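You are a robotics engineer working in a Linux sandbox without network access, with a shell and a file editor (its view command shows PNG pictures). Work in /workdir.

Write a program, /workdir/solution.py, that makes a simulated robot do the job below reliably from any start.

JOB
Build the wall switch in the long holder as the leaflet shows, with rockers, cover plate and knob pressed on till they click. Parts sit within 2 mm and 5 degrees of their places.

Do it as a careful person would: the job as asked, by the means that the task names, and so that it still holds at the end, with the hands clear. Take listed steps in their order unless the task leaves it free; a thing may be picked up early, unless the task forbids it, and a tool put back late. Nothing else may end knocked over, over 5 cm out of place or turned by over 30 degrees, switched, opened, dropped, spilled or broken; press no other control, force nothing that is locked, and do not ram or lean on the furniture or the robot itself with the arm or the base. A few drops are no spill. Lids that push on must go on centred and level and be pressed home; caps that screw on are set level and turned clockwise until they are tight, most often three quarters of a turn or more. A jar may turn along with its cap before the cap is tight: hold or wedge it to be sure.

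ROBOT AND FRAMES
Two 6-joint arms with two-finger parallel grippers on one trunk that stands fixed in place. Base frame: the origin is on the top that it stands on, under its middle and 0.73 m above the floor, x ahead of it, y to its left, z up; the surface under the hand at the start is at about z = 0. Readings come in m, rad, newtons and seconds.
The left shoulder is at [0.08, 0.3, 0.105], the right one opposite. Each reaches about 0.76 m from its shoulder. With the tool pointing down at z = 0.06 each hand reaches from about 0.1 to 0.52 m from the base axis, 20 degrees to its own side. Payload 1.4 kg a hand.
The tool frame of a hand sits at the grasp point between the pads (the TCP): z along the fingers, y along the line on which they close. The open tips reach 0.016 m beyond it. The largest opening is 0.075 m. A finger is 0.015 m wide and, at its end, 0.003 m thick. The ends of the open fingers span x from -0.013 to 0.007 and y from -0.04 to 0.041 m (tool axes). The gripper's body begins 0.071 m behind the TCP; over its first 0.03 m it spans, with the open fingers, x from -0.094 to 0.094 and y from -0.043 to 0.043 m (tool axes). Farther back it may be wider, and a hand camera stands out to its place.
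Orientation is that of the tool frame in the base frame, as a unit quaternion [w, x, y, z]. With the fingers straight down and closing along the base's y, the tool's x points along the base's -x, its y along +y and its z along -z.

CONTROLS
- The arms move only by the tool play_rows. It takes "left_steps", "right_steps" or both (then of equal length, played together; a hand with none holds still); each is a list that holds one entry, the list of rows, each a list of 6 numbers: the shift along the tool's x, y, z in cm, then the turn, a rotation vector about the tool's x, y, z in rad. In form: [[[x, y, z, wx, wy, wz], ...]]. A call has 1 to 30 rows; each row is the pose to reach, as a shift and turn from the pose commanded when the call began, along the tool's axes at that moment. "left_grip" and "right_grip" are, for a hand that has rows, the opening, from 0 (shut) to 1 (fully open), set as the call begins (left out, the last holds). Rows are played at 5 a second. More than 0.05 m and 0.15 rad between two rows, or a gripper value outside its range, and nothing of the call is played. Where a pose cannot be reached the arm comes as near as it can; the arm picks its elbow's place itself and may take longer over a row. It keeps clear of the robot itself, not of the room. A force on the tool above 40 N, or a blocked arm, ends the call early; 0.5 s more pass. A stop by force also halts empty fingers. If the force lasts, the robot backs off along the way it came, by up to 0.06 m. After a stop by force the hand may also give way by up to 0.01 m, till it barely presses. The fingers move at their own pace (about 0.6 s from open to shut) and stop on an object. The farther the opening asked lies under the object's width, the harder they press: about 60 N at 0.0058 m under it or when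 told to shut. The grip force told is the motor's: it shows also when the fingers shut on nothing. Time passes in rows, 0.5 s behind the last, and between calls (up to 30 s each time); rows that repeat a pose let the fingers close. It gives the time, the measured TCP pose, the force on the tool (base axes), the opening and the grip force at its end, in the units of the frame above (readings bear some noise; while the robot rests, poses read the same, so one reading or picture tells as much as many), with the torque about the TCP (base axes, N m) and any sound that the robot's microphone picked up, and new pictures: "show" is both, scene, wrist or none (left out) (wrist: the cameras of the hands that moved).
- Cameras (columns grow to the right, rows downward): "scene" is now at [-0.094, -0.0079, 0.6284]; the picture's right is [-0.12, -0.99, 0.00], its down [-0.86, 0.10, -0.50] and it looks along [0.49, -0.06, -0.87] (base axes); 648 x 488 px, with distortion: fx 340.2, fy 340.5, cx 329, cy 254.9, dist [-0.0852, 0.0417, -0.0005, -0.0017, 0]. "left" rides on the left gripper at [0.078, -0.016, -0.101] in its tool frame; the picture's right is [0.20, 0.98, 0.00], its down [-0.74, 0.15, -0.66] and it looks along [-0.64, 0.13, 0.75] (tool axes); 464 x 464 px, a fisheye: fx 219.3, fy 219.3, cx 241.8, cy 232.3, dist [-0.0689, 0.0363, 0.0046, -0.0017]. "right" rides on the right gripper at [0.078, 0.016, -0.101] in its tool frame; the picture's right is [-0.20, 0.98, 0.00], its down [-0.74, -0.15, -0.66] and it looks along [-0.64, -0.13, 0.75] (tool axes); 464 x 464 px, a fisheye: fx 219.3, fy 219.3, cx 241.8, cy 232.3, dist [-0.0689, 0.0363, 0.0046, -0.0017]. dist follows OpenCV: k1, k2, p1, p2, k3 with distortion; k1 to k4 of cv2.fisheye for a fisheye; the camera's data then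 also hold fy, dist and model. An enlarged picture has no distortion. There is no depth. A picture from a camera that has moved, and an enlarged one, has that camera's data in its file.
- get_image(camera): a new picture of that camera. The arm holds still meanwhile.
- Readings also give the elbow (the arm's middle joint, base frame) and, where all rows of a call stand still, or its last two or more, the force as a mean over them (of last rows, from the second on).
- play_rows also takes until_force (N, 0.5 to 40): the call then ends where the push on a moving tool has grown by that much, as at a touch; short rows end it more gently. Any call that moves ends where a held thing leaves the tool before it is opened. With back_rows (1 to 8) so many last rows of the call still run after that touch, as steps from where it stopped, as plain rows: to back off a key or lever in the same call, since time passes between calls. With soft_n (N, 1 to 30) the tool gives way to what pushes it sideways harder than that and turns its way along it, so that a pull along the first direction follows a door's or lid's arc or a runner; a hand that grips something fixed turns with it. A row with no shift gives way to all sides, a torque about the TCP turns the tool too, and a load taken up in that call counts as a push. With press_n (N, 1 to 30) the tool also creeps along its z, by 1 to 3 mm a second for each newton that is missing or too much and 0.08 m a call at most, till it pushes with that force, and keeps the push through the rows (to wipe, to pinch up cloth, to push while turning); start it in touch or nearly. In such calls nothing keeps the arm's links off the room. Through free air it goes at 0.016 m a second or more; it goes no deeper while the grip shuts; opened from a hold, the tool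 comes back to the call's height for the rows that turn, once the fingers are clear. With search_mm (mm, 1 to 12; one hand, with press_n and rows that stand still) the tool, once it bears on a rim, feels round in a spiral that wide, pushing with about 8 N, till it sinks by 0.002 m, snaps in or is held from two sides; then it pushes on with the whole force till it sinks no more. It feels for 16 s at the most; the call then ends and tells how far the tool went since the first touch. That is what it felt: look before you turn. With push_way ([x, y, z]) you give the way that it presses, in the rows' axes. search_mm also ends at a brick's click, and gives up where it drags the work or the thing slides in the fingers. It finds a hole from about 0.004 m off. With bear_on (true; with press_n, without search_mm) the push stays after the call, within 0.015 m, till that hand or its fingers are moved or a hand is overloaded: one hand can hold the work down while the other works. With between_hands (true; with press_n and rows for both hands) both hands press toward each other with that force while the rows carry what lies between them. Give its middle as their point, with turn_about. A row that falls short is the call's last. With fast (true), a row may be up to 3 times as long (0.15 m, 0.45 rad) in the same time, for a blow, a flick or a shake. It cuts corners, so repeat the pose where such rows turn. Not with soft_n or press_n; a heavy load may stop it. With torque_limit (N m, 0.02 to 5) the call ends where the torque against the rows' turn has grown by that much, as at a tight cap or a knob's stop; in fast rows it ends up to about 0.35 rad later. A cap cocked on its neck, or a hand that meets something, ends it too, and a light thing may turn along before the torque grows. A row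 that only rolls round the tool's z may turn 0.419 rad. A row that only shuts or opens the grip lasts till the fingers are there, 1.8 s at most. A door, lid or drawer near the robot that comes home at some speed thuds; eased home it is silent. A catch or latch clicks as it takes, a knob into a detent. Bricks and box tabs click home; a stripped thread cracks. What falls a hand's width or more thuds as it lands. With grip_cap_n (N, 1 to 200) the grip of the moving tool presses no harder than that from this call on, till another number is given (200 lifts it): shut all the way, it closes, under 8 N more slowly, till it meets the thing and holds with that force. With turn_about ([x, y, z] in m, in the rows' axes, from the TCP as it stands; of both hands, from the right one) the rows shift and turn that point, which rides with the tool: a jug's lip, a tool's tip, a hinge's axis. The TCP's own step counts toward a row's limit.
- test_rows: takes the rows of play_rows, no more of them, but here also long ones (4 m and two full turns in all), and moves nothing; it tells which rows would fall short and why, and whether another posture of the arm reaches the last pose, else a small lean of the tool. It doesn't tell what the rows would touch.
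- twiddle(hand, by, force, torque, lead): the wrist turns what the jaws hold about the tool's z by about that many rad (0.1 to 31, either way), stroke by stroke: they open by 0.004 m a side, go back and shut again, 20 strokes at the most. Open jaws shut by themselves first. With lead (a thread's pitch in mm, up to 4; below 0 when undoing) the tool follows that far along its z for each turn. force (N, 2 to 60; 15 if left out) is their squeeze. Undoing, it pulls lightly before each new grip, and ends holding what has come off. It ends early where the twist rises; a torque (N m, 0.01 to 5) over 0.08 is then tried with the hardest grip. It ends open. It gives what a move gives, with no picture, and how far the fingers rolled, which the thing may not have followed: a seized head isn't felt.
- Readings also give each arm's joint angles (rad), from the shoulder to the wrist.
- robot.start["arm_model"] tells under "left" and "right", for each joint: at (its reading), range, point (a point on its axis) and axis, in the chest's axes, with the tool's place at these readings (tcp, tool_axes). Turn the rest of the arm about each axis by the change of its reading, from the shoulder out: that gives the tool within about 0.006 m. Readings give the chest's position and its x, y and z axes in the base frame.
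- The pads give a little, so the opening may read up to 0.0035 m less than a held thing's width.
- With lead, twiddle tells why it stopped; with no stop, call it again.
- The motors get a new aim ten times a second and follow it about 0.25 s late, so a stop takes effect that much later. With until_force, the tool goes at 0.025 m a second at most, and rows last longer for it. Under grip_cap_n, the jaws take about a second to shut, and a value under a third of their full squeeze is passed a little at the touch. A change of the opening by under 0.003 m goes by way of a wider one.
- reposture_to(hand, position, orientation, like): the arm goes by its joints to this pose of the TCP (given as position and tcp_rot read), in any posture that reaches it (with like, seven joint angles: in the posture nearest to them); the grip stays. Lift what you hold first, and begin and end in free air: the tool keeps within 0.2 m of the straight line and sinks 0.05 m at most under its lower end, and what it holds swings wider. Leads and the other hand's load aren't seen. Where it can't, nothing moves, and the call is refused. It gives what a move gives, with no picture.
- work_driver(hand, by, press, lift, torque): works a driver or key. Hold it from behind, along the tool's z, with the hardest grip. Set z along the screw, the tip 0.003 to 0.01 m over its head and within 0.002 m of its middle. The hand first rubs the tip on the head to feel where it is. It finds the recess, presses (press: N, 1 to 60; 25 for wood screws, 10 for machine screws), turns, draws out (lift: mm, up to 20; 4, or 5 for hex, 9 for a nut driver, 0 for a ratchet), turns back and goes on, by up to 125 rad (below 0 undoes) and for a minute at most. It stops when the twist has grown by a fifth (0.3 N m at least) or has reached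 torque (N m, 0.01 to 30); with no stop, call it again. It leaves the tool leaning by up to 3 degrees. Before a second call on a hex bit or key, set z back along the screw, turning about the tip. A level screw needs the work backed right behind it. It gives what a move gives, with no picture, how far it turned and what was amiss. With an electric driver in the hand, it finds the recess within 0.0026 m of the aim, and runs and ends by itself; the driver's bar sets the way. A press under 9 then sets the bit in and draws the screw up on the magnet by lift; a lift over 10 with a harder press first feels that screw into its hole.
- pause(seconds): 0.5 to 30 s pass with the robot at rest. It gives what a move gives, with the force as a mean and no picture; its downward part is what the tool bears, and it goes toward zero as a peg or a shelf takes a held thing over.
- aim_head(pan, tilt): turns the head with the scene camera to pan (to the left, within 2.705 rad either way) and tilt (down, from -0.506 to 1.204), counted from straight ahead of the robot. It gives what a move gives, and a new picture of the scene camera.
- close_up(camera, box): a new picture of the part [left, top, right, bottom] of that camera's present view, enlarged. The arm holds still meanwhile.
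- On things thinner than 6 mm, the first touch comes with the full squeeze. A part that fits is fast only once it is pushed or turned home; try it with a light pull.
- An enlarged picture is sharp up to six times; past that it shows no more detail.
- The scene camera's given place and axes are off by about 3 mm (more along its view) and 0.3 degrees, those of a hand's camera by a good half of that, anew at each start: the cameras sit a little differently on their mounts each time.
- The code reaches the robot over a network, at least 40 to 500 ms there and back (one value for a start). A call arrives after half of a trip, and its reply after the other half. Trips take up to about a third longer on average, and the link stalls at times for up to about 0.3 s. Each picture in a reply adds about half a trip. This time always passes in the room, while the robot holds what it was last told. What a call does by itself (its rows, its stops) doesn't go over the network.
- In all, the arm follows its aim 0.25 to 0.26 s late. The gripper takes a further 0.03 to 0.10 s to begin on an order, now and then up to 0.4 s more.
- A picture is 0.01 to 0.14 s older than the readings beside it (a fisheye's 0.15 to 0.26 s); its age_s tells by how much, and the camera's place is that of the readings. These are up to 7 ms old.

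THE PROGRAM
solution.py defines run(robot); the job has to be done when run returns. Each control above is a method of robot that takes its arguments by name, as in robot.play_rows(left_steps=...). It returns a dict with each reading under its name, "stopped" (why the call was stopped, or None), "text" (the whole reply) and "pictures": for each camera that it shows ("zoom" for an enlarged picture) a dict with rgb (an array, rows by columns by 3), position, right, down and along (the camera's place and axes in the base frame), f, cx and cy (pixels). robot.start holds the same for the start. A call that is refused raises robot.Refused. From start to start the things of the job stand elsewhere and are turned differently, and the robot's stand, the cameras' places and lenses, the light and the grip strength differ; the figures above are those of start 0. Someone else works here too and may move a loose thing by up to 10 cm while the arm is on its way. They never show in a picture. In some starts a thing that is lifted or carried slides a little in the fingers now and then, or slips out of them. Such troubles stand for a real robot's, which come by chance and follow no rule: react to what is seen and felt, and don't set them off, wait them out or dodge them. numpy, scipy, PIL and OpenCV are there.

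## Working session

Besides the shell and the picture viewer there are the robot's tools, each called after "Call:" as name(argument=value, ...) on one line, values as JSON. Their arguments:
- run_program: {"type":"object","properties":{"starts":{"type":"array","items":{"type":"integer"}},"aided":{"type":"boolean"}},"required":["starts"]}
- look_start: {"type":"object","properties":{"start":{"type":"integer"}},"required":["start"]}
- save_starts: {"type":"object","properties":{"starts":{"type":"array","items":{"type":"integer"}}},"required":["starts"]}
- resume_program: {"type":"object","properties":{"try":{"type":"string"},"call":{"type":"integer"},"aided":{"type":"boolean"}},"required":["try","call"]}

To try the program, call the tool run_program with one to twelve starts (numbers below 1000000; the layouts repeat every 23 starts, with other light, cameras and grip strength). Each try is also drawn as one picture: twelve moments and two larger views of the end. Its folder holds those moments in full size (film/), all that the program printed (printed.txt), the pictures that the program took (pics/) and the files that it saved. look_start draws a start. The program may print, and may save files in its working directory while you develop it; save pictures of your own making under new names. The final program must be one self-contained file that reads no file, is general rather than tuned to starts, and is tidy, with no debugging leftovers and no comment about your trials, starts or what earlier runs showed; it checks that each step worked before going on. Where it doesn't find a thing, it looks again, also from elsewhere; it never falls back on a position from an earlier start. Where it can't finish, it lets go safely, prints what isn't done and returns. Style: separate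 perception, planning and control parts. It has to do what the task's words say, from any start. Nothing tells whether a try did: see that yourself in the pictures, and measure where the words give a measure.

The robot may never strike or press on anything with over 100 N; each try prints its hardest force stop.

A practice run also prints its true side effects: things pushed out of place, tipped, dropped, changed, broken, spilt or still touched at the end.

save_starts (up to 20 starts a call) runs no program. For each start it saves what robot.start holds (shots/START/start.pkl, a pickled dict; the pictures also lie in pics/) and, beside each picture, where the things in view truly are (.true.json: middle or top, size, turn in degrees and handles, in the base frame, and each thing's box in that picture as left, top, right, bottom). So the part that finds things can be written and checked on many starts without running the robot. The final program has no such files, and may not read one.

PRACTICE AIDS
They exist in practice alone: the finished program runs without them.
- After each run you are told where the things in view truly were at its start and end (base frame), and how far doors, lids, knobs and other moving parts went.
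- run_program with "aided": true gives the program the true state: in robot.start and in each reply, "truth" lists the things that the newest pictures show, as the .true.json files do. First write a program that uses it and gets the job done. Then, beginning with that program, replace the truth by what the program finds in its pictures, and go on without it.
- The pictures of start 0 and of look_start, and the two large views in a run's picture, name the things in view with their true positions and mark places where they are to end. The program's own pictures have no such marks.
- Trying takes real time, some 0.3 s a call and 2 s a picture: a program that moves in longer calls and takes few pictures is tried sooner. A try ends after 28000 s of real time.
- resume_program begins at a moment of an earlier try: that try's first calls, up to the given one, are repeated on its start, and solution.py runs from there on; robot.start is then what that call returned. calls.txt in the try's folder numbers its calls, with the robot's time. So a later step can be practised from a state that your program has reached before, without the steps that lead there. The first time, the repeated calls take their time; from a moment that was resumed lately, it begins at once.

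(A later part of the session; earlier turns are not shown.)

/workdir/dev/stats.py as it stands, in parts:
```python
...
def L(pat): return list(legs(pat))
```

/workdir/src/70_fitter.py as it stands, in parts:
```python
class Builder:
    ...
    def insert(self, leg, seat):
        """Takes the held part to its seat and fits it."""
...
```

```bash
cd /workdir && for s in 23 25; do awk '/== 6 /,/== 9 /' runs/014_start$s/log.txt | tr -s ' ' | cut -c1-190 | head -60; done
```

```text
242 451.4 == 6 contact slider
242 451.4 LEG right slider 421,-110 0.88 turn 180 lean 8 open 44 cost 0.6 0.2s
244 458.0 locate [0.99] miss [-3.5 -0.7 25.3 0.1 0.8 0.1] moved [-0.8 0.8 -0.4] jump [ 2.7 -1.2 0.8 0.3 0.7 -0.1]
246 460.9 locate [0.98] miss [ 1.1 -0.5 1. -0.2 -0.1 0.1] moved [-0.7 0.2 -0.2] jump [ 0.7 -0.1 -0.2 0. 0.2 -0. ]
248 464.1 got 26.7 hold [-1.7 0. -0.5 -0. -0. -0. ] err [ 4.7 -1.3 -1.4 0.1 -1.1 2.3]
250 469.3 watch insert [0.99, 0.89] miss [ 0.6 1.5 31.6 -1. -2.2 0.7] hold [-2.3 0.2 0.5 -0. 2.9 0. ] jump [-1.1 -1.7 0.4 -1.1 -0.7 -0.3] Fz 0.6
252 472.5 watch line_up [0.98, 0.88] miss [-0.2 -0.8 7.7 -0.6 0.3 -0.1] hold [-2.3 0.1 0.5 -0. 2.6 0. ] jump [-0.5 0.5 -0.2 -0.4 -0. 0.1] Fz 0.0
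254 475.6 watch line_up [0.96, 0.89] miss [ 0.3 -0.1 7.8 -0.1 0.4 0.4] hold [-2.3 0.1 0.5 -0.1 2.3 0.1] jump [ 0.3 -0.4 -0.1 -0.1 0.1 0.2] Fz 0.1
256 479.2 watch push_home [0.99, 0.8] miss [ 0.5 -0.3 2.9 0. 0.4 0.2] hold [-2.3 0.1 0.5 -0.1 1.8 0.1] jump [-0.1 0.1 -0.3 0.1 0.5 0.1] Fz 7.7
258 482.3 watch push_home [0.99, 0.85] miss [ 0.5 -0.3 2.9 0.1 0.5 0.2] hold [-2.2 0.1 0.5 -0.1 1.4 0.1] jump [-0.1 -0. -0.3 0. 0.3 0.1] Fz 10.5
260 485.4 watch push_home [0.99, 0.88] miss [ 0.5 -0.3 2.9 0.4 1.2 0.2] hold [-2.2 0.1 0.5 -0.1 1.1 0.1] jump [-0. -0. -1.3 0.3 0.3 0.1] Fz 16.9
260 485.4 PUSH contact slider False
262 487.5 watch insert [0.97, 0.81] miss [0.6 0.3 7.4 0.3 1.2 0.8] hold [-2.2 0.1 0.5 -0.1 1. 0.1] jump [ 0.6 0.2 0.8 -0. 0.4 0. ] Fz 0.1
264 490.6 watch line_up [0.96, 0.86] miss [ 1. -0.3 9.2 -0.1 -0.6 -0.6] hold [-2.2 0.1 0.5 -0.1 1. 0.1] jump [-0.2 0.5 0.2 -0.1 0.1 -0.1] Fz -0.6
266 493.8 watch line_up [0.94, 0.91] miss [-0.7 -0.3 7.1 0.1 -0.3 0.2] hold [-2.2 0.1 0.5 -0.1 1. 0.1] jump [ 0.2 0. 0. -0. 0.2 -0.1] Fz 3.9
268 497.3 watch push_home [0.93, 0.9] miss [-0.7 -0.3 7. 0.1 -0.3 0.2] hold [-2.2 0.1 0.5 -0.1 1.1 0.1] jump [-0.2 0.3 -0.4 -0.1 0.1 -0. ] Fz 5.4
268 497.3 PUSH contact slider False
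270 499.4 watch insert [0.99, 0.9] miss [-2. 0.5 18.4 -0.1 -1.9 0.3] hold [-2.5 0.2 0.7 -0.1 2.9 0. ] jump [-0.1 0. -0. -0.1 0. -0.1] Fz -1.4
272 502.5 watch line_up [0.96, 0.89] miss [ 3.5 -1.2 8. -0.2 -0.4 -0.4] hold [-2.5 0.1 0.7 0. 2.6 -0. ] jump [ 0.5 0.4 0. -0.1 0.1 0.1] Fz 0.5
274 505.5 watch line_up [0.96, 0.9] miss [-0.1 -0.2 10.3 0. 0.2 -0.1] hold [-2.5 0.1 0.7 -0. 2.4 0. ] jump [-0.2 -0.3 -0.2 0.1 0. -0. ] Fz 0.5
276 508.6 watch line_up [0.98, 0.9] miss [ 1.1 -0.3 6.2 -0.1 0.4 0. ] hold [-2.5 0.1 0.7 -0. 2.1 0. ] jump [ 0.2 0.2 0.3 -0. 0.1 0.1] Fz 1.3
278 512.1 watch push_home [0.99, 0.9] miss [ 1.3 -0.5 3.4 0. 1. -0.1] hold [-2.5 0.1 0.7 -0.1 1.7 0.1] jump [ 0.1 -0.2 -0.7 -0. -0. 0.1] Fz 4.0
280 515.1 watch push_home [0.98, 0.92] miss [ 1.3 -0.5 3.3 0.2 1.5 -0. ] hold [-2.4 0.1 0.7 -0.1 1.4 0.1] jump [-0.6 0.3 -0.8 -0. -0.1 -0.1] Fz 9.8
282 518.1 watch push_home [0.99, 0.92] miss [ 1.2 -0.5 3.2 0.3 1.9 -0. ] hold [-2.4 0.1 0.7 -0.1 1.2 0.1] jump [-0.3 -0.1 -1.5 0.1 -0.1 0.1] Fz 19.1
282 518.1 PUSH contact slider False
284 520.2 watch insert [0.98, 0.91] miss [-0.3 0.6 7.4 0.2 1.9 0.6] hold [-2.4 0.1 0.7 -0.1 1.1 0.1] jump [ 0.2 0.1 0.4 -0.1 0.1 0.1] Fz -1.5
286 523.2 watch line_up [0.97, 0.9] miss [-0.4 -0.9 7.2 -0.5 -0.2 -0. ] hold [-2.4 0.1 0.7 -0.1 1.1 0.1] jump [ 0.1 0. 0.1 -0.1 0.1 -0.1] Fz 0.0
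288 526.3 watch line_up [0.94, 0.91] miss [-0.2 -0.4 9.6 0. -0.1 0.1] hold [-2.4 0.1 0.7 -0.1 1.1 0.1] jump [-0.1 0.2 -0.2 -0.1 -0. -0. ] Fz 0.7
290 529.8 watch push_home [0.94, 0.9] miss [-0.4 -0.2 7.1 -0. 0.1 0.1] hold [-2.4 0.1 0.7 -0.1 1.1 0.1] jump [ 0.1 -0.2 -0.1 -0. 0.1 0.1] Fz 5.5
290 529.8 PUSH contact slider False
292 531.9 watch insert [0.96, 0.91] miss [-0.5 0.5 16.4 -0.1 0. -0. ] hold [-2.3 0.1 0.7 -0.1 1.2 0.1] jump [ 0.3 -0. 0.6 -0.1 0. -0.1] Fz -2.0
294 535.0 watch line_up [0.96, 0.91] miss [ 0.9 0.7 10.2 0. -0.4 -0.4] hold [-2.3 0.1 0.7 -0. 1.2 0.1] jump [-0.2 0. -0.5 -0. -0. 0. ] Fz 0.5
296 538.1 watch line_up [0.96, 0.92] miss [ 0.1 0.4 7.2 -0.1 0. 0.1] hold [-2.3 0.1 0.6 -0. 1.2 0.1] jump [ 0.3 -0.1 0. -0. 0.1 0. ] Fz 0.9
298 541.5 watch push_home [0.95, 0.91] miss [ 1. 0.1 3.1 -0.1 0.1 0. ] hold [-2.3 0.1 0.6 -0. 1. 0. ] jump [-0. 0.1 -0.4 0.1 0.1 -0. ] Fz 6.5
300 544.5 watch push_home [0.94, 0.91] miss [1. 0.1 3. 0. 0.4 0. ] hold [-2.3 0.1 0.6 -0. 0.9 0. ] jump [-0.3 0.2 -1. 0.1 -0. -0. ] Fz 12.9
302 547.6 watch push_home [0.96, 0.89] miss [0.9 0.1 3. 0.3 0.8 0.1] hold [-2.3 0.1 0.6 -0.1 0.8 0.1] jump [-0.4 0.2 -1.6 0. -0.1 0. ] Fz 17.2
302 547.6 PUSH contact slider False
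304 549.6 watch insert [0.95, 0.85] miss [-0.9 1.3 8.8 0.2 0.6 0. ] hold [-2.3 0.1 0.6 -0.1 0.9 0.1] jump [ 0.1 0.3 0.4 -0. 0.1 -0.1] Fz -0.7
306 552.7 watch line_up [0.95, 0.92] miss [ 1.1 -2.2 7.2 -0.1 -0.4 -0.1] hold [-2.3 0.1 0.6 -0. 1. 0. ] jump [ 0.2 0. 0.2 -0.1 0.1 0.1] Fz 2.9
308 555.8 watch line_up [0.95, 0.91] miss [ 0.2 -1.1 7.4 0. -0.1 0. ] hold [-2.3 0.1 0.6 -0.1 1. 0.1] jump [-0.1 0.1 0.2 -0. -0. 0.1] Fz 0.6
310 559.3 watch push_home [0.93, 0.94] miss [ 0.8 -0.6 3.1 -0.1 -0. 0.1] hold [-2.2 0.1 0.6 -0. 0.9 0. ] jump [ 0.4 -0.7 -0.9 0.1 -0. 0.1] Fz 4.8
312 562.3 watch push_home [0.96, 0.92] miss [ 0.9 -0.7 3. -0.1 0.2 0.1] hold [-2.2 0.1 0.6 -0. 0.8 0. ] jump [-0.1 -0.1 -1. 0.1 -0.1 0. ] Fz 11.4
314 565.4 watch push_home [0.96, 0.92] miss [ 0.8 -0.7 2.9 0.1 0.6 0.1] hold [-2.2 0.1 0.6 -0. 0.7 0. ] jump [-0.3 -0.1 -1.8 0. -0.2 0. ] Fz 19.2
314 565.4 PUSH contact slider False
316 567.5 watch insert [0.95, 0.89] miss [0.6 0.4 6.3 0. 0.2 0.2] hold [-2.2 0.1 0.6 -0.1 0.8 0.1] jump [ 0.3 0. 0.4 -0.1 0.1 -0. ] Fz -0.8
318 570.6 watch line_up [0.95, 0.92] miss [ 1.9 -1.6 7.3 -0.4 -0. -0.3] hold [-2.2 0.1 0.5 -0.1 0.9 0.1] jump [-0. 0.2 0.2 -0.1 0. 0. ] Fz 0.1
320 573.6 watch line_up [0.95, 0.9] miss [ 1.2 0.7 8.3 0.4 -0.2 -0. ] hold [-2.2 0.1 0.5 -0. 1. 0.1] jump [-0. -0. -0. -0. 0. -0.1] Fz 0.3
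322 577.1 watch push_home [0.96, 0.92] miss [ 1.4 0.4 3.1 0.5 0. -0. ] hold [-2.2 0.1 0.5 -0.1 0.8 0.1] jump [-0.1 0.4 -0.5 0. -0.1 -0. ] Fz 6.5
324 580.2 watch push_home [0.97, 0.91] miss [1.3 0.4 3. 0.4 0.5 0.1] hold [-2.1 0.1 0.5 -0.1 0.7 0.1] jump [-0.3 0.2 -1.1 0.1 -0.1 -0. ] Fz 6.8
326 583.2 watch push_home [0.96, 0.92] miss [1.3 0.3 2.9 0.5 0.8 0.1] hold [-2.1 0.1 0.5 -0.1 0.6 0.1] jump [-0.4 -0.3 -1.5 0.2 -0.1 0. ] Fz 18.5
326 583.2 PUSH contact slider False
328 585.3 watch insert [0.95, 0.88] miss [0.4 0.8 6.3 0.6 0.4 0.3] hold [-2.2 0.1 0.5 -0.1 0.7 0.1] jump [ 0.4 -0.1 0.8 0.2 0.2 -0. ] Fz 0.8
330 588.4 watch line_up [0.94, 0.92] miss [-1.2 -0.1 9.6 0.3 -0.2 -0.4] hold [-2.2 0.1 0.5 -0.1 0.9 0.1] jump [-0.4 0.4 -0.5 0. -0.1 -0. ] Fz 2.0
332 591.8 watch push_home [0.94, 0.94] miss [-0.5 -0.6 7. 0.3 -0.2 -0.5] hold [-2.2 0.1 0.5 -0.1 1. 0.1] jump [-0.2 0.1 -0.6 0.1 -0.1 0.1] Fz 5.9
332 591.8 PUSH contact slider False
334 593.9 watch insert [0.92, 0.9] miss [-1.4 0.1 16. 0.2 -0.3 -0.3] hold [-2.2 0.1 0.5 -0.1 1.1 0.1] jump [ 0.3 0.1 0.3 -0.1 0.1 -0.1] Fz -0.3
334 593.9 !! SETBACK in insert : the contact slider did not go in []
341 608.9 set down [0.93]
341 608.9 LEG left slider 200,-121 1.00 turn 0 lean -0 open 44 cost 0.0 0.2s
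341 608.9 rest right [ 0.09 -0.5 0.15]
158 311.6 == 6 contact slider
158 311.6 LEG right slider 402,-39 0.89 turn 180 lean 16 open 44 cost 1.6 0.2s
160 317.4 locate [0.96] miss [-0.7 3.2 32. -0.7 0.4 0.1] moved [-2.3 -1.5 -0.5] jump [ 1. 1.7 -1.7 0. 0.6 -0.2]
162 320.3 locate [0.99] miss [ 0.9 -0.5 0.7 -0.1 0.3 -0.4] moved [-0.9 0.6 0.3] jump [ 1. -0.3 -0.2 0.2 0.4 0. ]
164 323.6 got 26.7 hold [-0.9 0. 0.6 -0. -0.1 0. ] err [11.7 -3.5 2.5 -2. 2.3 3. ]
166 328.4 watch insert [0.97, 0.95] miss [ 2.6 -2.1 27.2 -0.5 -0.8 1.1] hold [-0.8 0.2 0.8 -0.3 0.4 0.3] jump [ 1.8 1.3 0.2 -0.8 0.3 -0.3] Fz 0.7
168 331.5 watch line_up [0.97, 0.95] miss [ 0.8 -1.9 8.2 -0.5 -0.5 -0.1] hold [-0.9 0.1 0.8 -0.2 0.8 0.2] jump [ 0.4 0.4 -0. -0.2 0.2 0.2] Fz 0.4
170 334.6 watch line_up [0.98, 0.95] miss [ 0.3 0.5 7.2 -0.2 -0.5 -0. ] hold [-1. 0.1 0.8 -0.3 1. 0.2] jump [ 0.1 0.1 -0.1 -0.1 0.1 -0.1] Fz 1.8
172 338.1 watch push_home [0.98, 0.92] miss [ 0.3 0.2 3. -0.1 -0.5 0.1] hold [-0.9 0.2 0.8 -0.3 1.1 0.3] jump [-0.1 0.2 -0.4 -0. -0. -0.1] Fz 6.2
174 341.3 watch push_home [0.99, 0.92] miss [ 0.2 0.2 2.9 -0.1 -0.4 -0. ] hold [-0.9 0.2 0.8 -0.3 1.1 0.2] jump [-0.1 -0.1 -0.2 0. 0. -0.1] Fz 10.9
176 344.4 watch push_home [0.99, 0.93] miss [ 0.2 0.2 2.8 0. -0.5 -0.1] hold [-0.9 0.2 0.8 -0.3 1.2 0.2] jump [ 0.1 -0.1 -0.9 0.1 0. 0.1] Fz 19.4
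176 344.4 PUSH contact slider False
178 346.5 watch insert [0.97, 0.92] miss [ 0.7 1.8 10.2 -0.1 -0.7 0.5] hold [-1. 0.1 0.8 -0.2 1.3 0.2] jump [ 0.1 0.1 0.6 -0.1 0.1 -0.1] Fz -0.4
180 349.6 watch line_up [0.97, 0.94] miss [ 0.8 -2.2 8.8 0. -0.2 0.1] hold [-1. 0.1 0.9 -0.2 1.4 0.1] jump [ 0. 0.1 -0.4 -0.1 0. -0. ] Fz 0.1
182 352.8 watch line_up [0.97, 0.95] miss [-0.6 1.3 8.7 -0.2 -0.2 -0.1] hold [-1.1 0.1 0.9 -0.2 1.5 0.1] jump [ 0.1 0. -0.2 -0. 0.1 0. ] Fz 1.7
184 355.9 watch line_up [0.98, 0.95] miss [-0.4 -0.7 7.6 -0. 0. 0.1] hold [-1.2 0.1 1. -0.2 1.5 0.1] jump [ 0. 0.3 0.1 -0.1 0. 0. ] Fz 0.5
186 359.4 watch push_home [0.97, 0.93] miss [ 0.5 -0.5 3.4 0.4 0.2 0.2] hold [-1.2 0.2 1. -0.3 1.4 0.2] jump [ 0.9 0.3 -0.8 0. 0. 0. ] Fz 7.2
188 362.6 watch push_home [0.96, 0.93] miss [ 0.5 -0.5 3.2 0.4 0.3 0.2] hold [-1.1 0.2 1. -0.3 1.3 0.2] jump [-0.4 0. -0.3 0. -0.1 0. ] Fz 11.2
190 365.7 watch push_home [0.97, 0.93] miss [ 0.4 -0.5 3.1 0.5 0.4 0.2] hold [-1.1 0.2 0.9 -0.2 1.3 0.2] jump [ 0.3 -0.2 -0.9 0.1 0.1 0. ] Fz 17.3
190 365.7 PUSH contact slider False
192 367.8 watch insert [0.98, 0.95] miss [ 0.9 1.1 10.5 0.4 0.1 0. ] hold [-1.2 0.1 1. -0.2 1.4 0.1] jump [ 0.7 0. 0.5 -0.1 0.1 0.1] Fz -0.4
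194 370.9 watch line_up [0.96, 0.94] miss [ 1. -1.3 8.9 -0.5 -0.1 -0.2] hold [-1.3 0.1 1. -0.2 1.5 0.1] jump [-0.3 0.2 -0.3 -0.1 0. -0.1] Fz 0.2
196 374.0 watch line_up [0.98, 0.96] miss [ 1. 0.7 9.2 0.1 -0.4 0.2] hold [-1.3 0.1 1.1 -0.2 1.6 0.1] jump [-0.1 0.1 -0.2 -0. -0. 0.1] Fz 1.6
198 377.5 watch push_home [0.98, 0.91] miss [ 1.6 0.6 3.5 0.4 -0.2 0.4] hold [-1.3 0.2 1.1 -0.3 1.5 0.2] jump [ 0.8 0.3 -0.6 -0. -0.2 -0.1] Fz 3.9
200 380.7 watch push_home [0.95, 0.91] miss [ 1.6 0.6 3.3 0.4 -0. 0.4] hold [-1.3 0.2 1. -0.3 1.4 0.2] jump [-0.6 -0.1 -0.2 0.1 -0.1 -0.1] Fz 10.8
202 383.8 watch push_home [0.95, 0.92] miss [1.5 0.6 3.1 0.5 0. 0.3] hold [-1.3 0.2 1. -0.2 1.3 0.2] jump [ 0.2 -0. -1.2 0.2 -0.1 0.1] Fz 18.8
202 383.8 PUSH contact slider False
204 385.9 watch insert [0.97, 0.91] miss [ 1.7 1. 9.7 0.4 -0. 0.2] hold [-1.3 0.1 1.1 -0.1 1.5 0.1] jump [ 0.4 0.4 0.3 -0.1 -0.1 -0.1] Fz -0.8
206 389.0 watch line_up [0.98, 0.95] miss [-1.2 -0.5 10.9 -0.1 0.3 0.2] hold [-1.4 0.2 1.1 -0.2 1.5 0.1] jump [-0.4 -0.1 -0.3 0. -0. -0.1] Fz 0.4
208 392.1 watch line_up [0.97, 0.95] miss [-0. 0.5 6.5 0. -0.1 0.1] hold [-1.5 0.2 1.1 -0.2 1.6 0.2] jump [-0.1 0.2 0.1 -0.1 -0. -0. ] Fz 0.9
210 395.3 watch line_up [0.97, 0.96] miss [-0.7 -0.6 7. -0.2 0.1 -0.3] hold [-1.5 0.2 1.2 -0.2 1.6 0.1] jump [ 0.2 0.4 0.2 -0.1 0. 0.1] Fz 0.7
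212 398.8 watch push_home [0.98, 0.95] miss [-0.9 -0.8 6.5 0. 0.2 -0.4] hold [-1.6 0.2 1.2 -0.2 1.6 0.1] jump [-0.1 -0.1 -0.7 0.1 0.1 0. ] Fz 6.0
212 398.8 PUSH contact slider False
214 401.0 watch insert [0.98, 0.96] miss [-0.7 0.5 16.5 0.2 0.1 -0.5] hold [-1.6 0.2 1.3 -0.1 1.7 0.1] jump [ 0.6 -0.3 0.1 0. 0.1 0.2] Fz -1.0
216 404.1 watch line_up [0.97, 0.96] miss [ 0.8 0.1 10.1 -0.2 -0.6 0.3] hold [-1.7 0.2 1.3 -0.2 1.7 0.1] jump [-0.4 0.2 -0.2 -0.1 -0. -0.1] Fz 0.6
218 407.2 watch line_up [0.97, 0.94] miss [ 0.5 -0.1 7.4 -0.2 0.2 -0. ] hold [-1.7 0.2 1.3 -0.2 1.7 0.1] jump [ 0. 0.1 -0.1 -0. 0. -0. ] Fz 0.4
220 410.3 watch line_up [0.98, 0.96] miss [-0.8 0.5 8.1 -0.1 -0.2 0.1] hold [-1.7 0.2 1.4 -0.2 1.7 0.1] jump [-0.2 0.2 -0.1 -0. 0. -0.1] Fz -0.6
222 413.9 watch push_home [0.96, 0.96] miss [-0.5 1.3 6.7 0.1 -0.2 -0. ] hold [-1.8 0.2 1.4 -0.2 1.7 0.1] jump [ 1. 0.2 -0.6 0. 0.1 0.3] Fz 4.1
222 413.9 PUSH contact slider False
224 416.0 watch insert [0.98, 0.97] miss [ 0.1 1.9 18.4 -0. -0.1 0.1] hold [-1.8 0.2 1.4 -0.1 1.7 0.1] jump [-0.1 0.1 0.5 -0.1 -0. -0.1] Fz -0.5
226 419.1 watch line_up [0.96, 0.94] miss [ 0.3 -2.8 9.5 -0.2 -0. -0.2] hold [-1.9 0.2 1.4 -0.1 1.8 0.1] jump [ 0.1 0.3 -0.5 -0. 0.1 0. ] Fz 1.4
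228 422.2 watch line_up [0.97, 0.95] miss [ 0.6 -0.7 7.7 -0.3 -0.5 -0. ] hold [-1.9 0.3 1.5 -0.1 1.9 0.1] jump [ 0.1 -0. 0.1 -0. 0. 0. ] Fz -0.9
230 425.7 watch push_home [0.98, 0.93] miss [ 0.9 -0.2 3.7 0. -0.4 -0.1] hold [-1.8 0.3 1.4 -0.1 1.8 0.1] jump [ 0.8 0.1 -0.3 0.1 0.1 0. ] Fz 4.6
230 425.7 PUSH contact slider False
232 427.8 watch insert [0.97, 0.91] miss [ 2.4 1.5 14.9 0.1 -0.6 -0.4] hold [-1.9 0.2 1.5 -0.1 1.9 0.1] jump [ 0. 0.1 0.5 -0. 0.2 0. ] Fz -0.1
234 431.0 watch line_up [0.97, 0.95] miss [ 0.6 -1.1 9.4 -0.2 0.1 0.2] hold [-1.9 0.2 1.5 -0.1 1.9 0.1] jump [ 0.9 0.3 -0.9 0. 0.2 0.1] Fz 1.3
236 434.1 watch line_up [0.96, 0.94] miss [ 2. -0.8 6.9 -0.1 -0.2 0. ] hold [-1.9 0.3 1.5 -0.1 1.9 0.1] jump [-0.2 0.1 0.2 -0.1 -0.1 -0.1] Fz 1.9
238 437.2 watch line_up [0.96, 0.96] miss [ 1.7 -0.5 8.7 0.2 -0.4 -0.2] hold [-1.9 0.2 1.5 -0.1 1.9 0.1] jump [-0.2 -0. -0.1 -0. -0. -0. ] Fz 1.1
240 440.8 watch push_home [0.97, 0.93] miss [ 2.2 -0.3 3.9 0.4 -0.1 -0.1] hold [-1.9 0.3 1.5 -0.1 1.8 0.1] jump [ 0.6 0.3 -0.4 0. -0.2 0. ] Fz 3.6
240 440.8 PUSH contact slider False
242 442.9 watch insert [0.97, 0.93] miss [ 1.8 0.7 15.1 0.2 0.2 -0.3] hold [-1.9 0.2 1.5 -0.1 1.9 0.1] jump [ 0.1 -0. 0.3 -0.1 -0.1 -0.1] Fz -0.8
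244 446.1 watch line_up [0.96, 0.97] miss [-1.5 -1. 10.2 -0.2 -0. -0.1] hold [-2. 0.2 1.5 -0.1 1.9 0.1] jump [ 0.7 0.5 -0.4 -0.1 0.2 0.1] Fz 1.3
246 449.2 watch line_up [0.98, 0.96] miss [-0.9 0.2 7.6 0.1 -0.2 0.5] hold [-2. 0.3 1.5 -0.1 1.9 0.1] jump [-0.4 0.2 0.2 -0.1 -0.1 -0.1] Fz 0.4
248 452.7 watch push_home [0.97, 0.97] miss [-1.1 0.3 6.8 0.1 -0.1 0.4] hold [-2. 0.3 1.5 -0.1 1.9 0.1] jump [ 0.4 -0.2 -0.6 0.1 0.1 0.1] Fz 7.2
248 452.7 PUSH contact slider False
250 454.8 watch insert [0.97, 0.97] miss [-1.1 1.7 18.1 0. -0. 0.5] hold [-2.1 0.2 1.6 -0.1 1.9 0.1] jump [ 0.2 -0.2 0.3 0. 0. 0. ] Fz -2.0
250 454.8 !! SETBACK in insert : the contact slider did not go in []
257 470.2 set down [0.97]
257 470.2 LEG right slider 200,-201 1.00 turn 180 lean -0 open 44 cost 0.0 0.1s
259 474.3 locate [0.98] miss [-0.6 -0.6 24.6 -0.4 0.6 -0.3] moved [-2. 0.4 0.1] jump [ 2.5 -0. 2.9 -0.1 0.8 0. ]
```

```bash
cd /workdir && cat > /tmp/a.py <<'E'
import sys; sys.path.insert(0,'dev')
from stats import *
A=L('014*')
for kind in ('frame','body','module','slider'):
    print(kind)
    for l in A:
        if l['kind']!=kind or not l['push'] or l['got'] is None: continue
        s=1 if abs(l['turn'])<90 else -1
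        W=[w for w in l['watch'] if w['tag']=='push_home']
        first=l['watch'][0]
        # heights as they would be with the hold from the grasp
        h=[w['miss'][2]-w['hold'][2]+l['got'][2] for w in W]
        print(' ',l['run'][-2:],l['n'],l['arm'][0],'ln%2d'%l['lean'],'got x%4.1f z%4.1f'%(s*l['got'][0],l['got'][2]),'d1 x%4.1f z%4.1f'%(s*(first['hold']-l['got'])[0],(first['hold']-l['got'])[2]),'h(got)',np.array(h[:7]),'last %.1f'%h[-1],'n',len(l['push']))
E
python /tmp/a.py | sed 's/  */ /g'
```

```text
frame
 23 24 l ln 0 got x 0.3 z 0.3 d1 x-0.6 z 0.3 h(got) [1.3] last 1.3 n 1
 25 36 r ln 0 got x-0.4 z 1.0 d1 x 0.3 z-0.1 h(got) [1.9] last 1.9 n 1
 26 24 l ln 0 got x-0.4 z 0.3 d1 x 0.3 z 0.0 h(got) [1.2] last 1.2 n 1
 27 49 l ln 0 got x-0.8 z 0.2 d1 x-4.1 z-0.3 h(got) [9.7 8.3 6.9 6.6 6.4 6.7 6.8] last 6.7 n 8
 28 42 l ln 0 got x-0.2 z-0.4 d1 x-0.2 z 0.0 h(got) [0.4] last 0.4 n 1
 29 39 l ln 0 got x 0.4 z 0.9 d1 x-0.4 z-0.1 h(got) [2.1] last 2.1 n 1
 30 24 l ln 0 got x 0.7 z-0.2 d1 x-0.6 z 0.2 h(got) [0.3] last 0.3 n 1
 31 28 r ln 0 got x 0.2 z 0.0 d1 x-0.0 z 0.2 h(got) [1.2] last 1.2 n 1
 32 24 l ln 0 got x-0.2 z 0.9 d1 x-0.2 z 0.0 h(got) [1.9] last 1.9 n 1
 33 28 r ln 0 got x-0.2 z 0.4 d1 x 0.1 z 0.1 h(got) [4.9 1.3] last 1.3 n 2
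 34 24 r ln 8 got x-0.9 z-0.3 d1 x-0.5 z 0.3 h(got) [1.2] last 1.2 n 1
body
 23 49 l ln 0 got x 0.7 z-0.3 d1 x 0.1 z-0.3 h(got) [-0.] last -0.0 n 1
 23 64 l ln 0 got x 0.4 z 0.6 d1 x 0.0 z-0.1 h(got) [0.1] last 0.1 n 1
 23 97 r ln 0 got x 0.7 z-0.1 d1 x 0.1 z 0.0 h(got) [0.2] last 0.2 n 1
 25 56 r ln 0 got x-0.7 z 0.3 d1 x 0.4 z 0.0 h(got) [0.] last 0.0 n 1
 25 81 r ln 0 got x 2.5 z-0.1 d1 x-0.2 z 0.2 h(got) [-0.1] last -0.1 n 1
 25 100 r ln 8 got x 0.2 z-0.7 d1 x 0.0 z 0.1 h(got) [-0.1] last -0.1 n 1
 26 53 l ln 0 got x-0.8 z 0.7 d1 x-0.2 z 0.0 h(got) [1.2] last 1.2 n 1
 26 72 r ln 0 got x-0.7 z-0.1 d1 x 0.2 z 0.0 h(got) [0.1] last 0.1 n 1
 26 97 r ln 0 got x 0.1 z 1.0 d1 x-0.2 z 0.3 h(got) [1.4] last 1.4 n 1
 28 59 l ln 0 got x 0.1 z 0.1 d1 x-0.3 z 0.2 h(got) [-0.] last -0.0 n 1
 28 80 l ln 0 got x-0.5 z 0.6 d1 x-0.2 z 0.2 h(got) [0.6] last 0.6 n 1
 28 101 l ln 0 got x 0.3 z 0.3 d1 x-0.4 z 0.3 h(got) [0.3] last 0.3 n 1
 29 54 l ln 0 got x-0.4 z 0.3 d1 x-0.8 z 0.5 h(got) [0.9] last 0.9 n 1
 29 78 r ln16 got x-0.9 z 0.7 d1 x 0.6 z-0.3 h(got) [1.7 1.6] last 1.6 n 1
 29 98 r ln 8 got x 0.9 z 0.8 d1 x-0.3 z 0.4 h(got) [1.2] last 1.2 n 1
 30 48 l ln 0 got x 0.8 z-0.8 d1 x-0.1 z 0.0 h(got) [0.2] last 0.2 n 1
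 30 65 r ln 0 got x-1.4 z 0.3 d1 x-0.3 z 0.2 h(got) [0.5] last 0.5 n 1
 30 89 l ln 8 got x 0.3 z 0.1 d1 x-0.8 z 1.0 h(got) [0.1] last 0.1 n 1
 31 64 r ln 0 got x 0.5 z 0.7 d1 x-0.1 z 0.1 h(got) [0.9] last 0.9 n 1
 31 84 r ln 0 got x-0.9 z 1.1 d1 x 0.3 z-0.3 h(got) [1.8] last 1.8 n 1
 31 104 r ln 0 got x-0.3 z-0.1 d1 x-0.5 z-3.0 h(got) [2.6] last 2.6 n 1
 32 47 l ln 0 got x-0.7 z-0.3 d1 x 0.1 z 0.2 h(got) [-0.2] last -0.2 n 1
 32 63 l ln 0 got x-0.4 z-0.5 d1 x 0.1 z-0.1 h(got) [-0.4] last -0.4 n 1
 32 83 l ln16 got x 1.2 z-0.8 d1 x-1.7 z 1.8 h(got) [0.3 0.2 0.1 6.5 0.4 0.4 0.2] last 6.6 n 8
 32 198 l ln 0 got x 0.1 z 0.3 d1 x-1.0 z-0.3 h(got) [7.9 0.3] last 0.3 n 2
 33 52 r ln 0 got x 0.2 z 1.0 d1 x-0.5 z 0.4 h(got) [1.2] last 1.2 n 1
 33 71 r ln 0 got x-1.1 z-0.0 d1 x 0.5 z-0.2 h(got) [0.2] last 0.2 n 1
 33 86 r ln 0 got x 0.6 z-0.8 d1 x-0.0 z 0.1 h(got) [-0.2] last -0.2 n 1
 34 43 r ln 0 got x 0.3 z 0.9 d1 x-0.2 z 0.2 h(got) [0.9] last 0.9 n 1
 34 66 r ln 8 got x 1.2 z 0.3 d1 x-0.3 z 0.3 h(got) [0.7] last 0.7 n 1
 34 83 r ln16 got x 0.4 z 0.2 d1 x 0.1 z-0.1 h(got) [1.1] last 1.1 n 1
module
 23 113 l ln 8 got x 1.1 z 0.9 d1 x-0.6 z 0.7 h(got) [1.9 2. 2. 2. 2. 1.9 8.5] last 1.9 n 8
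 23 223 r ln 0 got x-0.5 z 2.3 d1 x 0.2 z 0.1 h(got) [3.] last 3.0 n 1
 25 140 r ln 0 got x-0.3 z-0.7 d1 x 0.5 z-0.2 h(got) [-0.2] last -0.2 n 1
 26 112 r ln 0 got x 0.1 z 0.9 d1 x-0.2 z 0.1 h(got) [1.4] last 1.4 n 1
 29 115 r ln 8 got x-1.0 z-0.5 d1 x-0.4 z 0.4 h(got) [0.1] last 0.1 n 1
 30 113 r ln 0 got x 0.2 z-0.7 d1 x-0.7 z 2.1 h(got) [-0.4] last -0.4 n 1
 31 123 r ln 0 got x-1.4 z-0.1 d1 x 0.1 z 0.2 h(got) [0.5] last 0.5 n 1
 32 223 l ln 0 got x-0.2 z 1.0 d1 x 0.1 z 0.0 h(got) [1.] last 1.0 n 1
 33 138 r ln 0 got x 1.0 z 0.4 d1 x-0.1 z 0.1 h(got) [0.6] last 0.6 n 1
 34 106 r ln 0 got x-0.1 z 0.2 d1 x 0.0 z 0.0 h(got) [0.8] last 0.8 n 1
slider
 23 242 r ln 8 got x 1.7 z-0.5 d1 x 0.6 z 1.0 h(got) [1.9 1.9 1.9 6. 2.2 2.1 2. ] last 6.0 n 8
 23 341 l ln 0 got x 0.3 z 0.1 d1 x-0.2 z 0.1 h(got) [0.8] last 0.8 n 1
 23 360 r ln 8 got x-1.4 z-0.5 d1 x 1.8 z 1.5 h(got) [5. 4.9 1.5 4.9 4.9 4.9 1.2] last 5.0 n 8
 23 450 l ln 0 got x-0.8 z-0.5 d1 x 0.3 z-0.1 h(got) [1.] last 1.0 n 1
 23 471 r ln 0 got x-1.9 z-0.4 d1 x 2.3 z 3.3 h(got) [3.7 3.8 1.3 1.2 1.1 1.1 1.2] last 3.9 n 8
 23 560 r ln 0 got x-0.9 z 0.9 d1 x 1.7 z 2.3 h(got) [2.5 2.5 2.5 3.7 2.4 2.5 2.7] last 3.6 n 8
 23 655 r ln 0 got x-1.0 z 0.2 d1 x 1.5 z 1.8 h(got) [2.3] last 2.3 n 1
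 25 158 r ln16 got x 0.9 z 0.6 d1 x-0.1 z 0.2 h(got) [2.8 2.7 2.6 3. 2.8 2.8 3. ] last 5.9 n 8
 25 257 r ln 0 got x-0.1 z-0.2 d1 x-0.1 z 0.1 h(got) [1.2] last 1.2 n 1
 25 275 r ln16 got x-0.2 z 0.6 d1 x 2.0 z 1.8 h(got) [4.7 4.7 4.3 4.4 4.4 4.3 2.7] last 4.3 n 8
 25 372 r ln 0 got x-0.3 z-0.0 d1 x 1.6 z 1.5 h(got) [1.5 1.5 1.4 5.2 1.3 1.4 1.3] last 1.3 n 7
 25 457 r ln 0 got x 0.9 z 0.4 d1 x-0.1 z 0.1 h(got) [2.] last 2.0 n 1
 26 137 r ln 8 got x-0.8 z-0.2 d1 x-0.2 z 0.3 h(got) [1.9 1.9 1.9 2. 2. 2.1 2.3] last 1.9 n 5
 26 206 r ln 0 got x-1.2 z 1.1 d1 x 0.6 z-0.4 h(got) [2.5] last 2.5 n 1
 26 229 r ln 0 got x-1.3 z 0.3 d1 x 1.5 z 1.0 h(got) [4.6 2.1] last 2.1 n 2
 29 130 l ln 0 got x 0.5 z 0.7 d1 x-0.2 z 0.2 h(got) [1.9] last 1.9 n 1
 29 148 l ln 8 got x 0.6 z-0.4 d1 x-0.2 z 2.5 h(got) [0.8] last 0.8 n 1
 29 163 l ln 8 got x 0.8 z 1.0 d1 x 0.1 z 2.5 h(got) [2.2 2.2 3.4 2.3 2.2 3.4 3.4] last 2.2 n 8
 29 244 l ln 0 got x-0.6 z-0.0 d1 x-0.3 z 0.3 h(got) [0.9] last 0.9 n 1
 30 137 r ln 0 got x-0.0 z 0.8 d1 x 1.0 z 0.8 h(got) [4.6 2.6] last 2.6 n 2
 30 167 r ln 0 got x 1.5 z 1.0 d1 x-0.2 z 0.8 h(got) [2.] last 2.0 n 1
 30 190 r ln 8 got x 0.2 z-1.1 d1 x 1.0 z 1.2 h(got) [0.7] last 0.7 n 1
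 31 140 r ln 0 got x-1.4 z 0.6 d1 x 1.4 z 1.3 h(got) [2.9 3. 3. 2.9 2.9 4.3 5.2] last 4.3 n 8
 31 227 r ln 0 got x-0.8 z-0.0 d1 x 1.6 z 1.3 h(got) [2.2 2. 2.1] last 2.1 n 1
 31 251 r ln 0 got x-0.0 z-0.5 d1 x 1.6 z 2.0 h(got) [4.8 4.6 1.6] last 1.6 n 3
 31 286 r ln 0 got x 0.3 z-0.3 d1 x 1.0 z 0.2 h(got) [1.4] last 1.4 n 1
 32 244 l ln 0 got x 0.0 z 0.4 d1 x 1.4 z 0.5 h(got) [2.] last 2.0 n 1
 32 261 l ln22 got x-0.4 z 1.1 d1 x 0.0 z 0.2 h(got) [3.4 5.9] last 5.9 n 2
 32 305 l ln 0 got x-1.4 z-0.6 d1 x 0.2 z-0.2 h(got) [0.] last 0.0 n 1
 33 154 r ln 0 got x-0.9 z 0.5 d1 x 0.9 z 0.2 h(got) [3. 3. 3.1 3. 3.1 3. 2.4] last 2.4 n 3
 33 197 r ln 0 got x-1.1 z 0.3 d1 x 1.8 z 1.1 h(got) [2.4] last 2.4 n 1
 33 212 r ln 8 got x-0.5 z 0.2 d1 x 1.2 z 0.9 h(got) [2.3 2.2 2.2 2.3 2.2 2.2 2.2] last 5.1 n 8
 33 309 r ln 0 got x-1.5 z-0.7 d1 x 3.0 z 3.0 h(got) [1.1 1.2] last 1.2 n 2
 34 128 r ln 0 got x-1.2 z 0.8 d1 x-0.3 z 0.3 h(got) [2.3] last 2.3 n 1
 34 148 r ln 0 got x-0.1 z-0.4 d1 x 0.1 z 0.1 h(got) [5.1 1. ] last 1.0 n 2
 34 177 r ln 8 got x-0.2 z 1.3 d1 x 1.7 z 1.3 h(got) [5.6 3.2 3.3 5.6 5.5 3.1 3.3] last 5.6 n 8
 34 268 r ln 0 got x 0.2 z 1.1 d1 x 1.4 z 1.9 h(got) [2.8 2.2 2.3 4.8 2.2 4.8 2.2] last 4.9 n 8
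 34 355 r ln 0 got x 0.6 z 0.3 d1 x-0.5 z 0.5 h(got) [1.6] last 1.6 n 1
```

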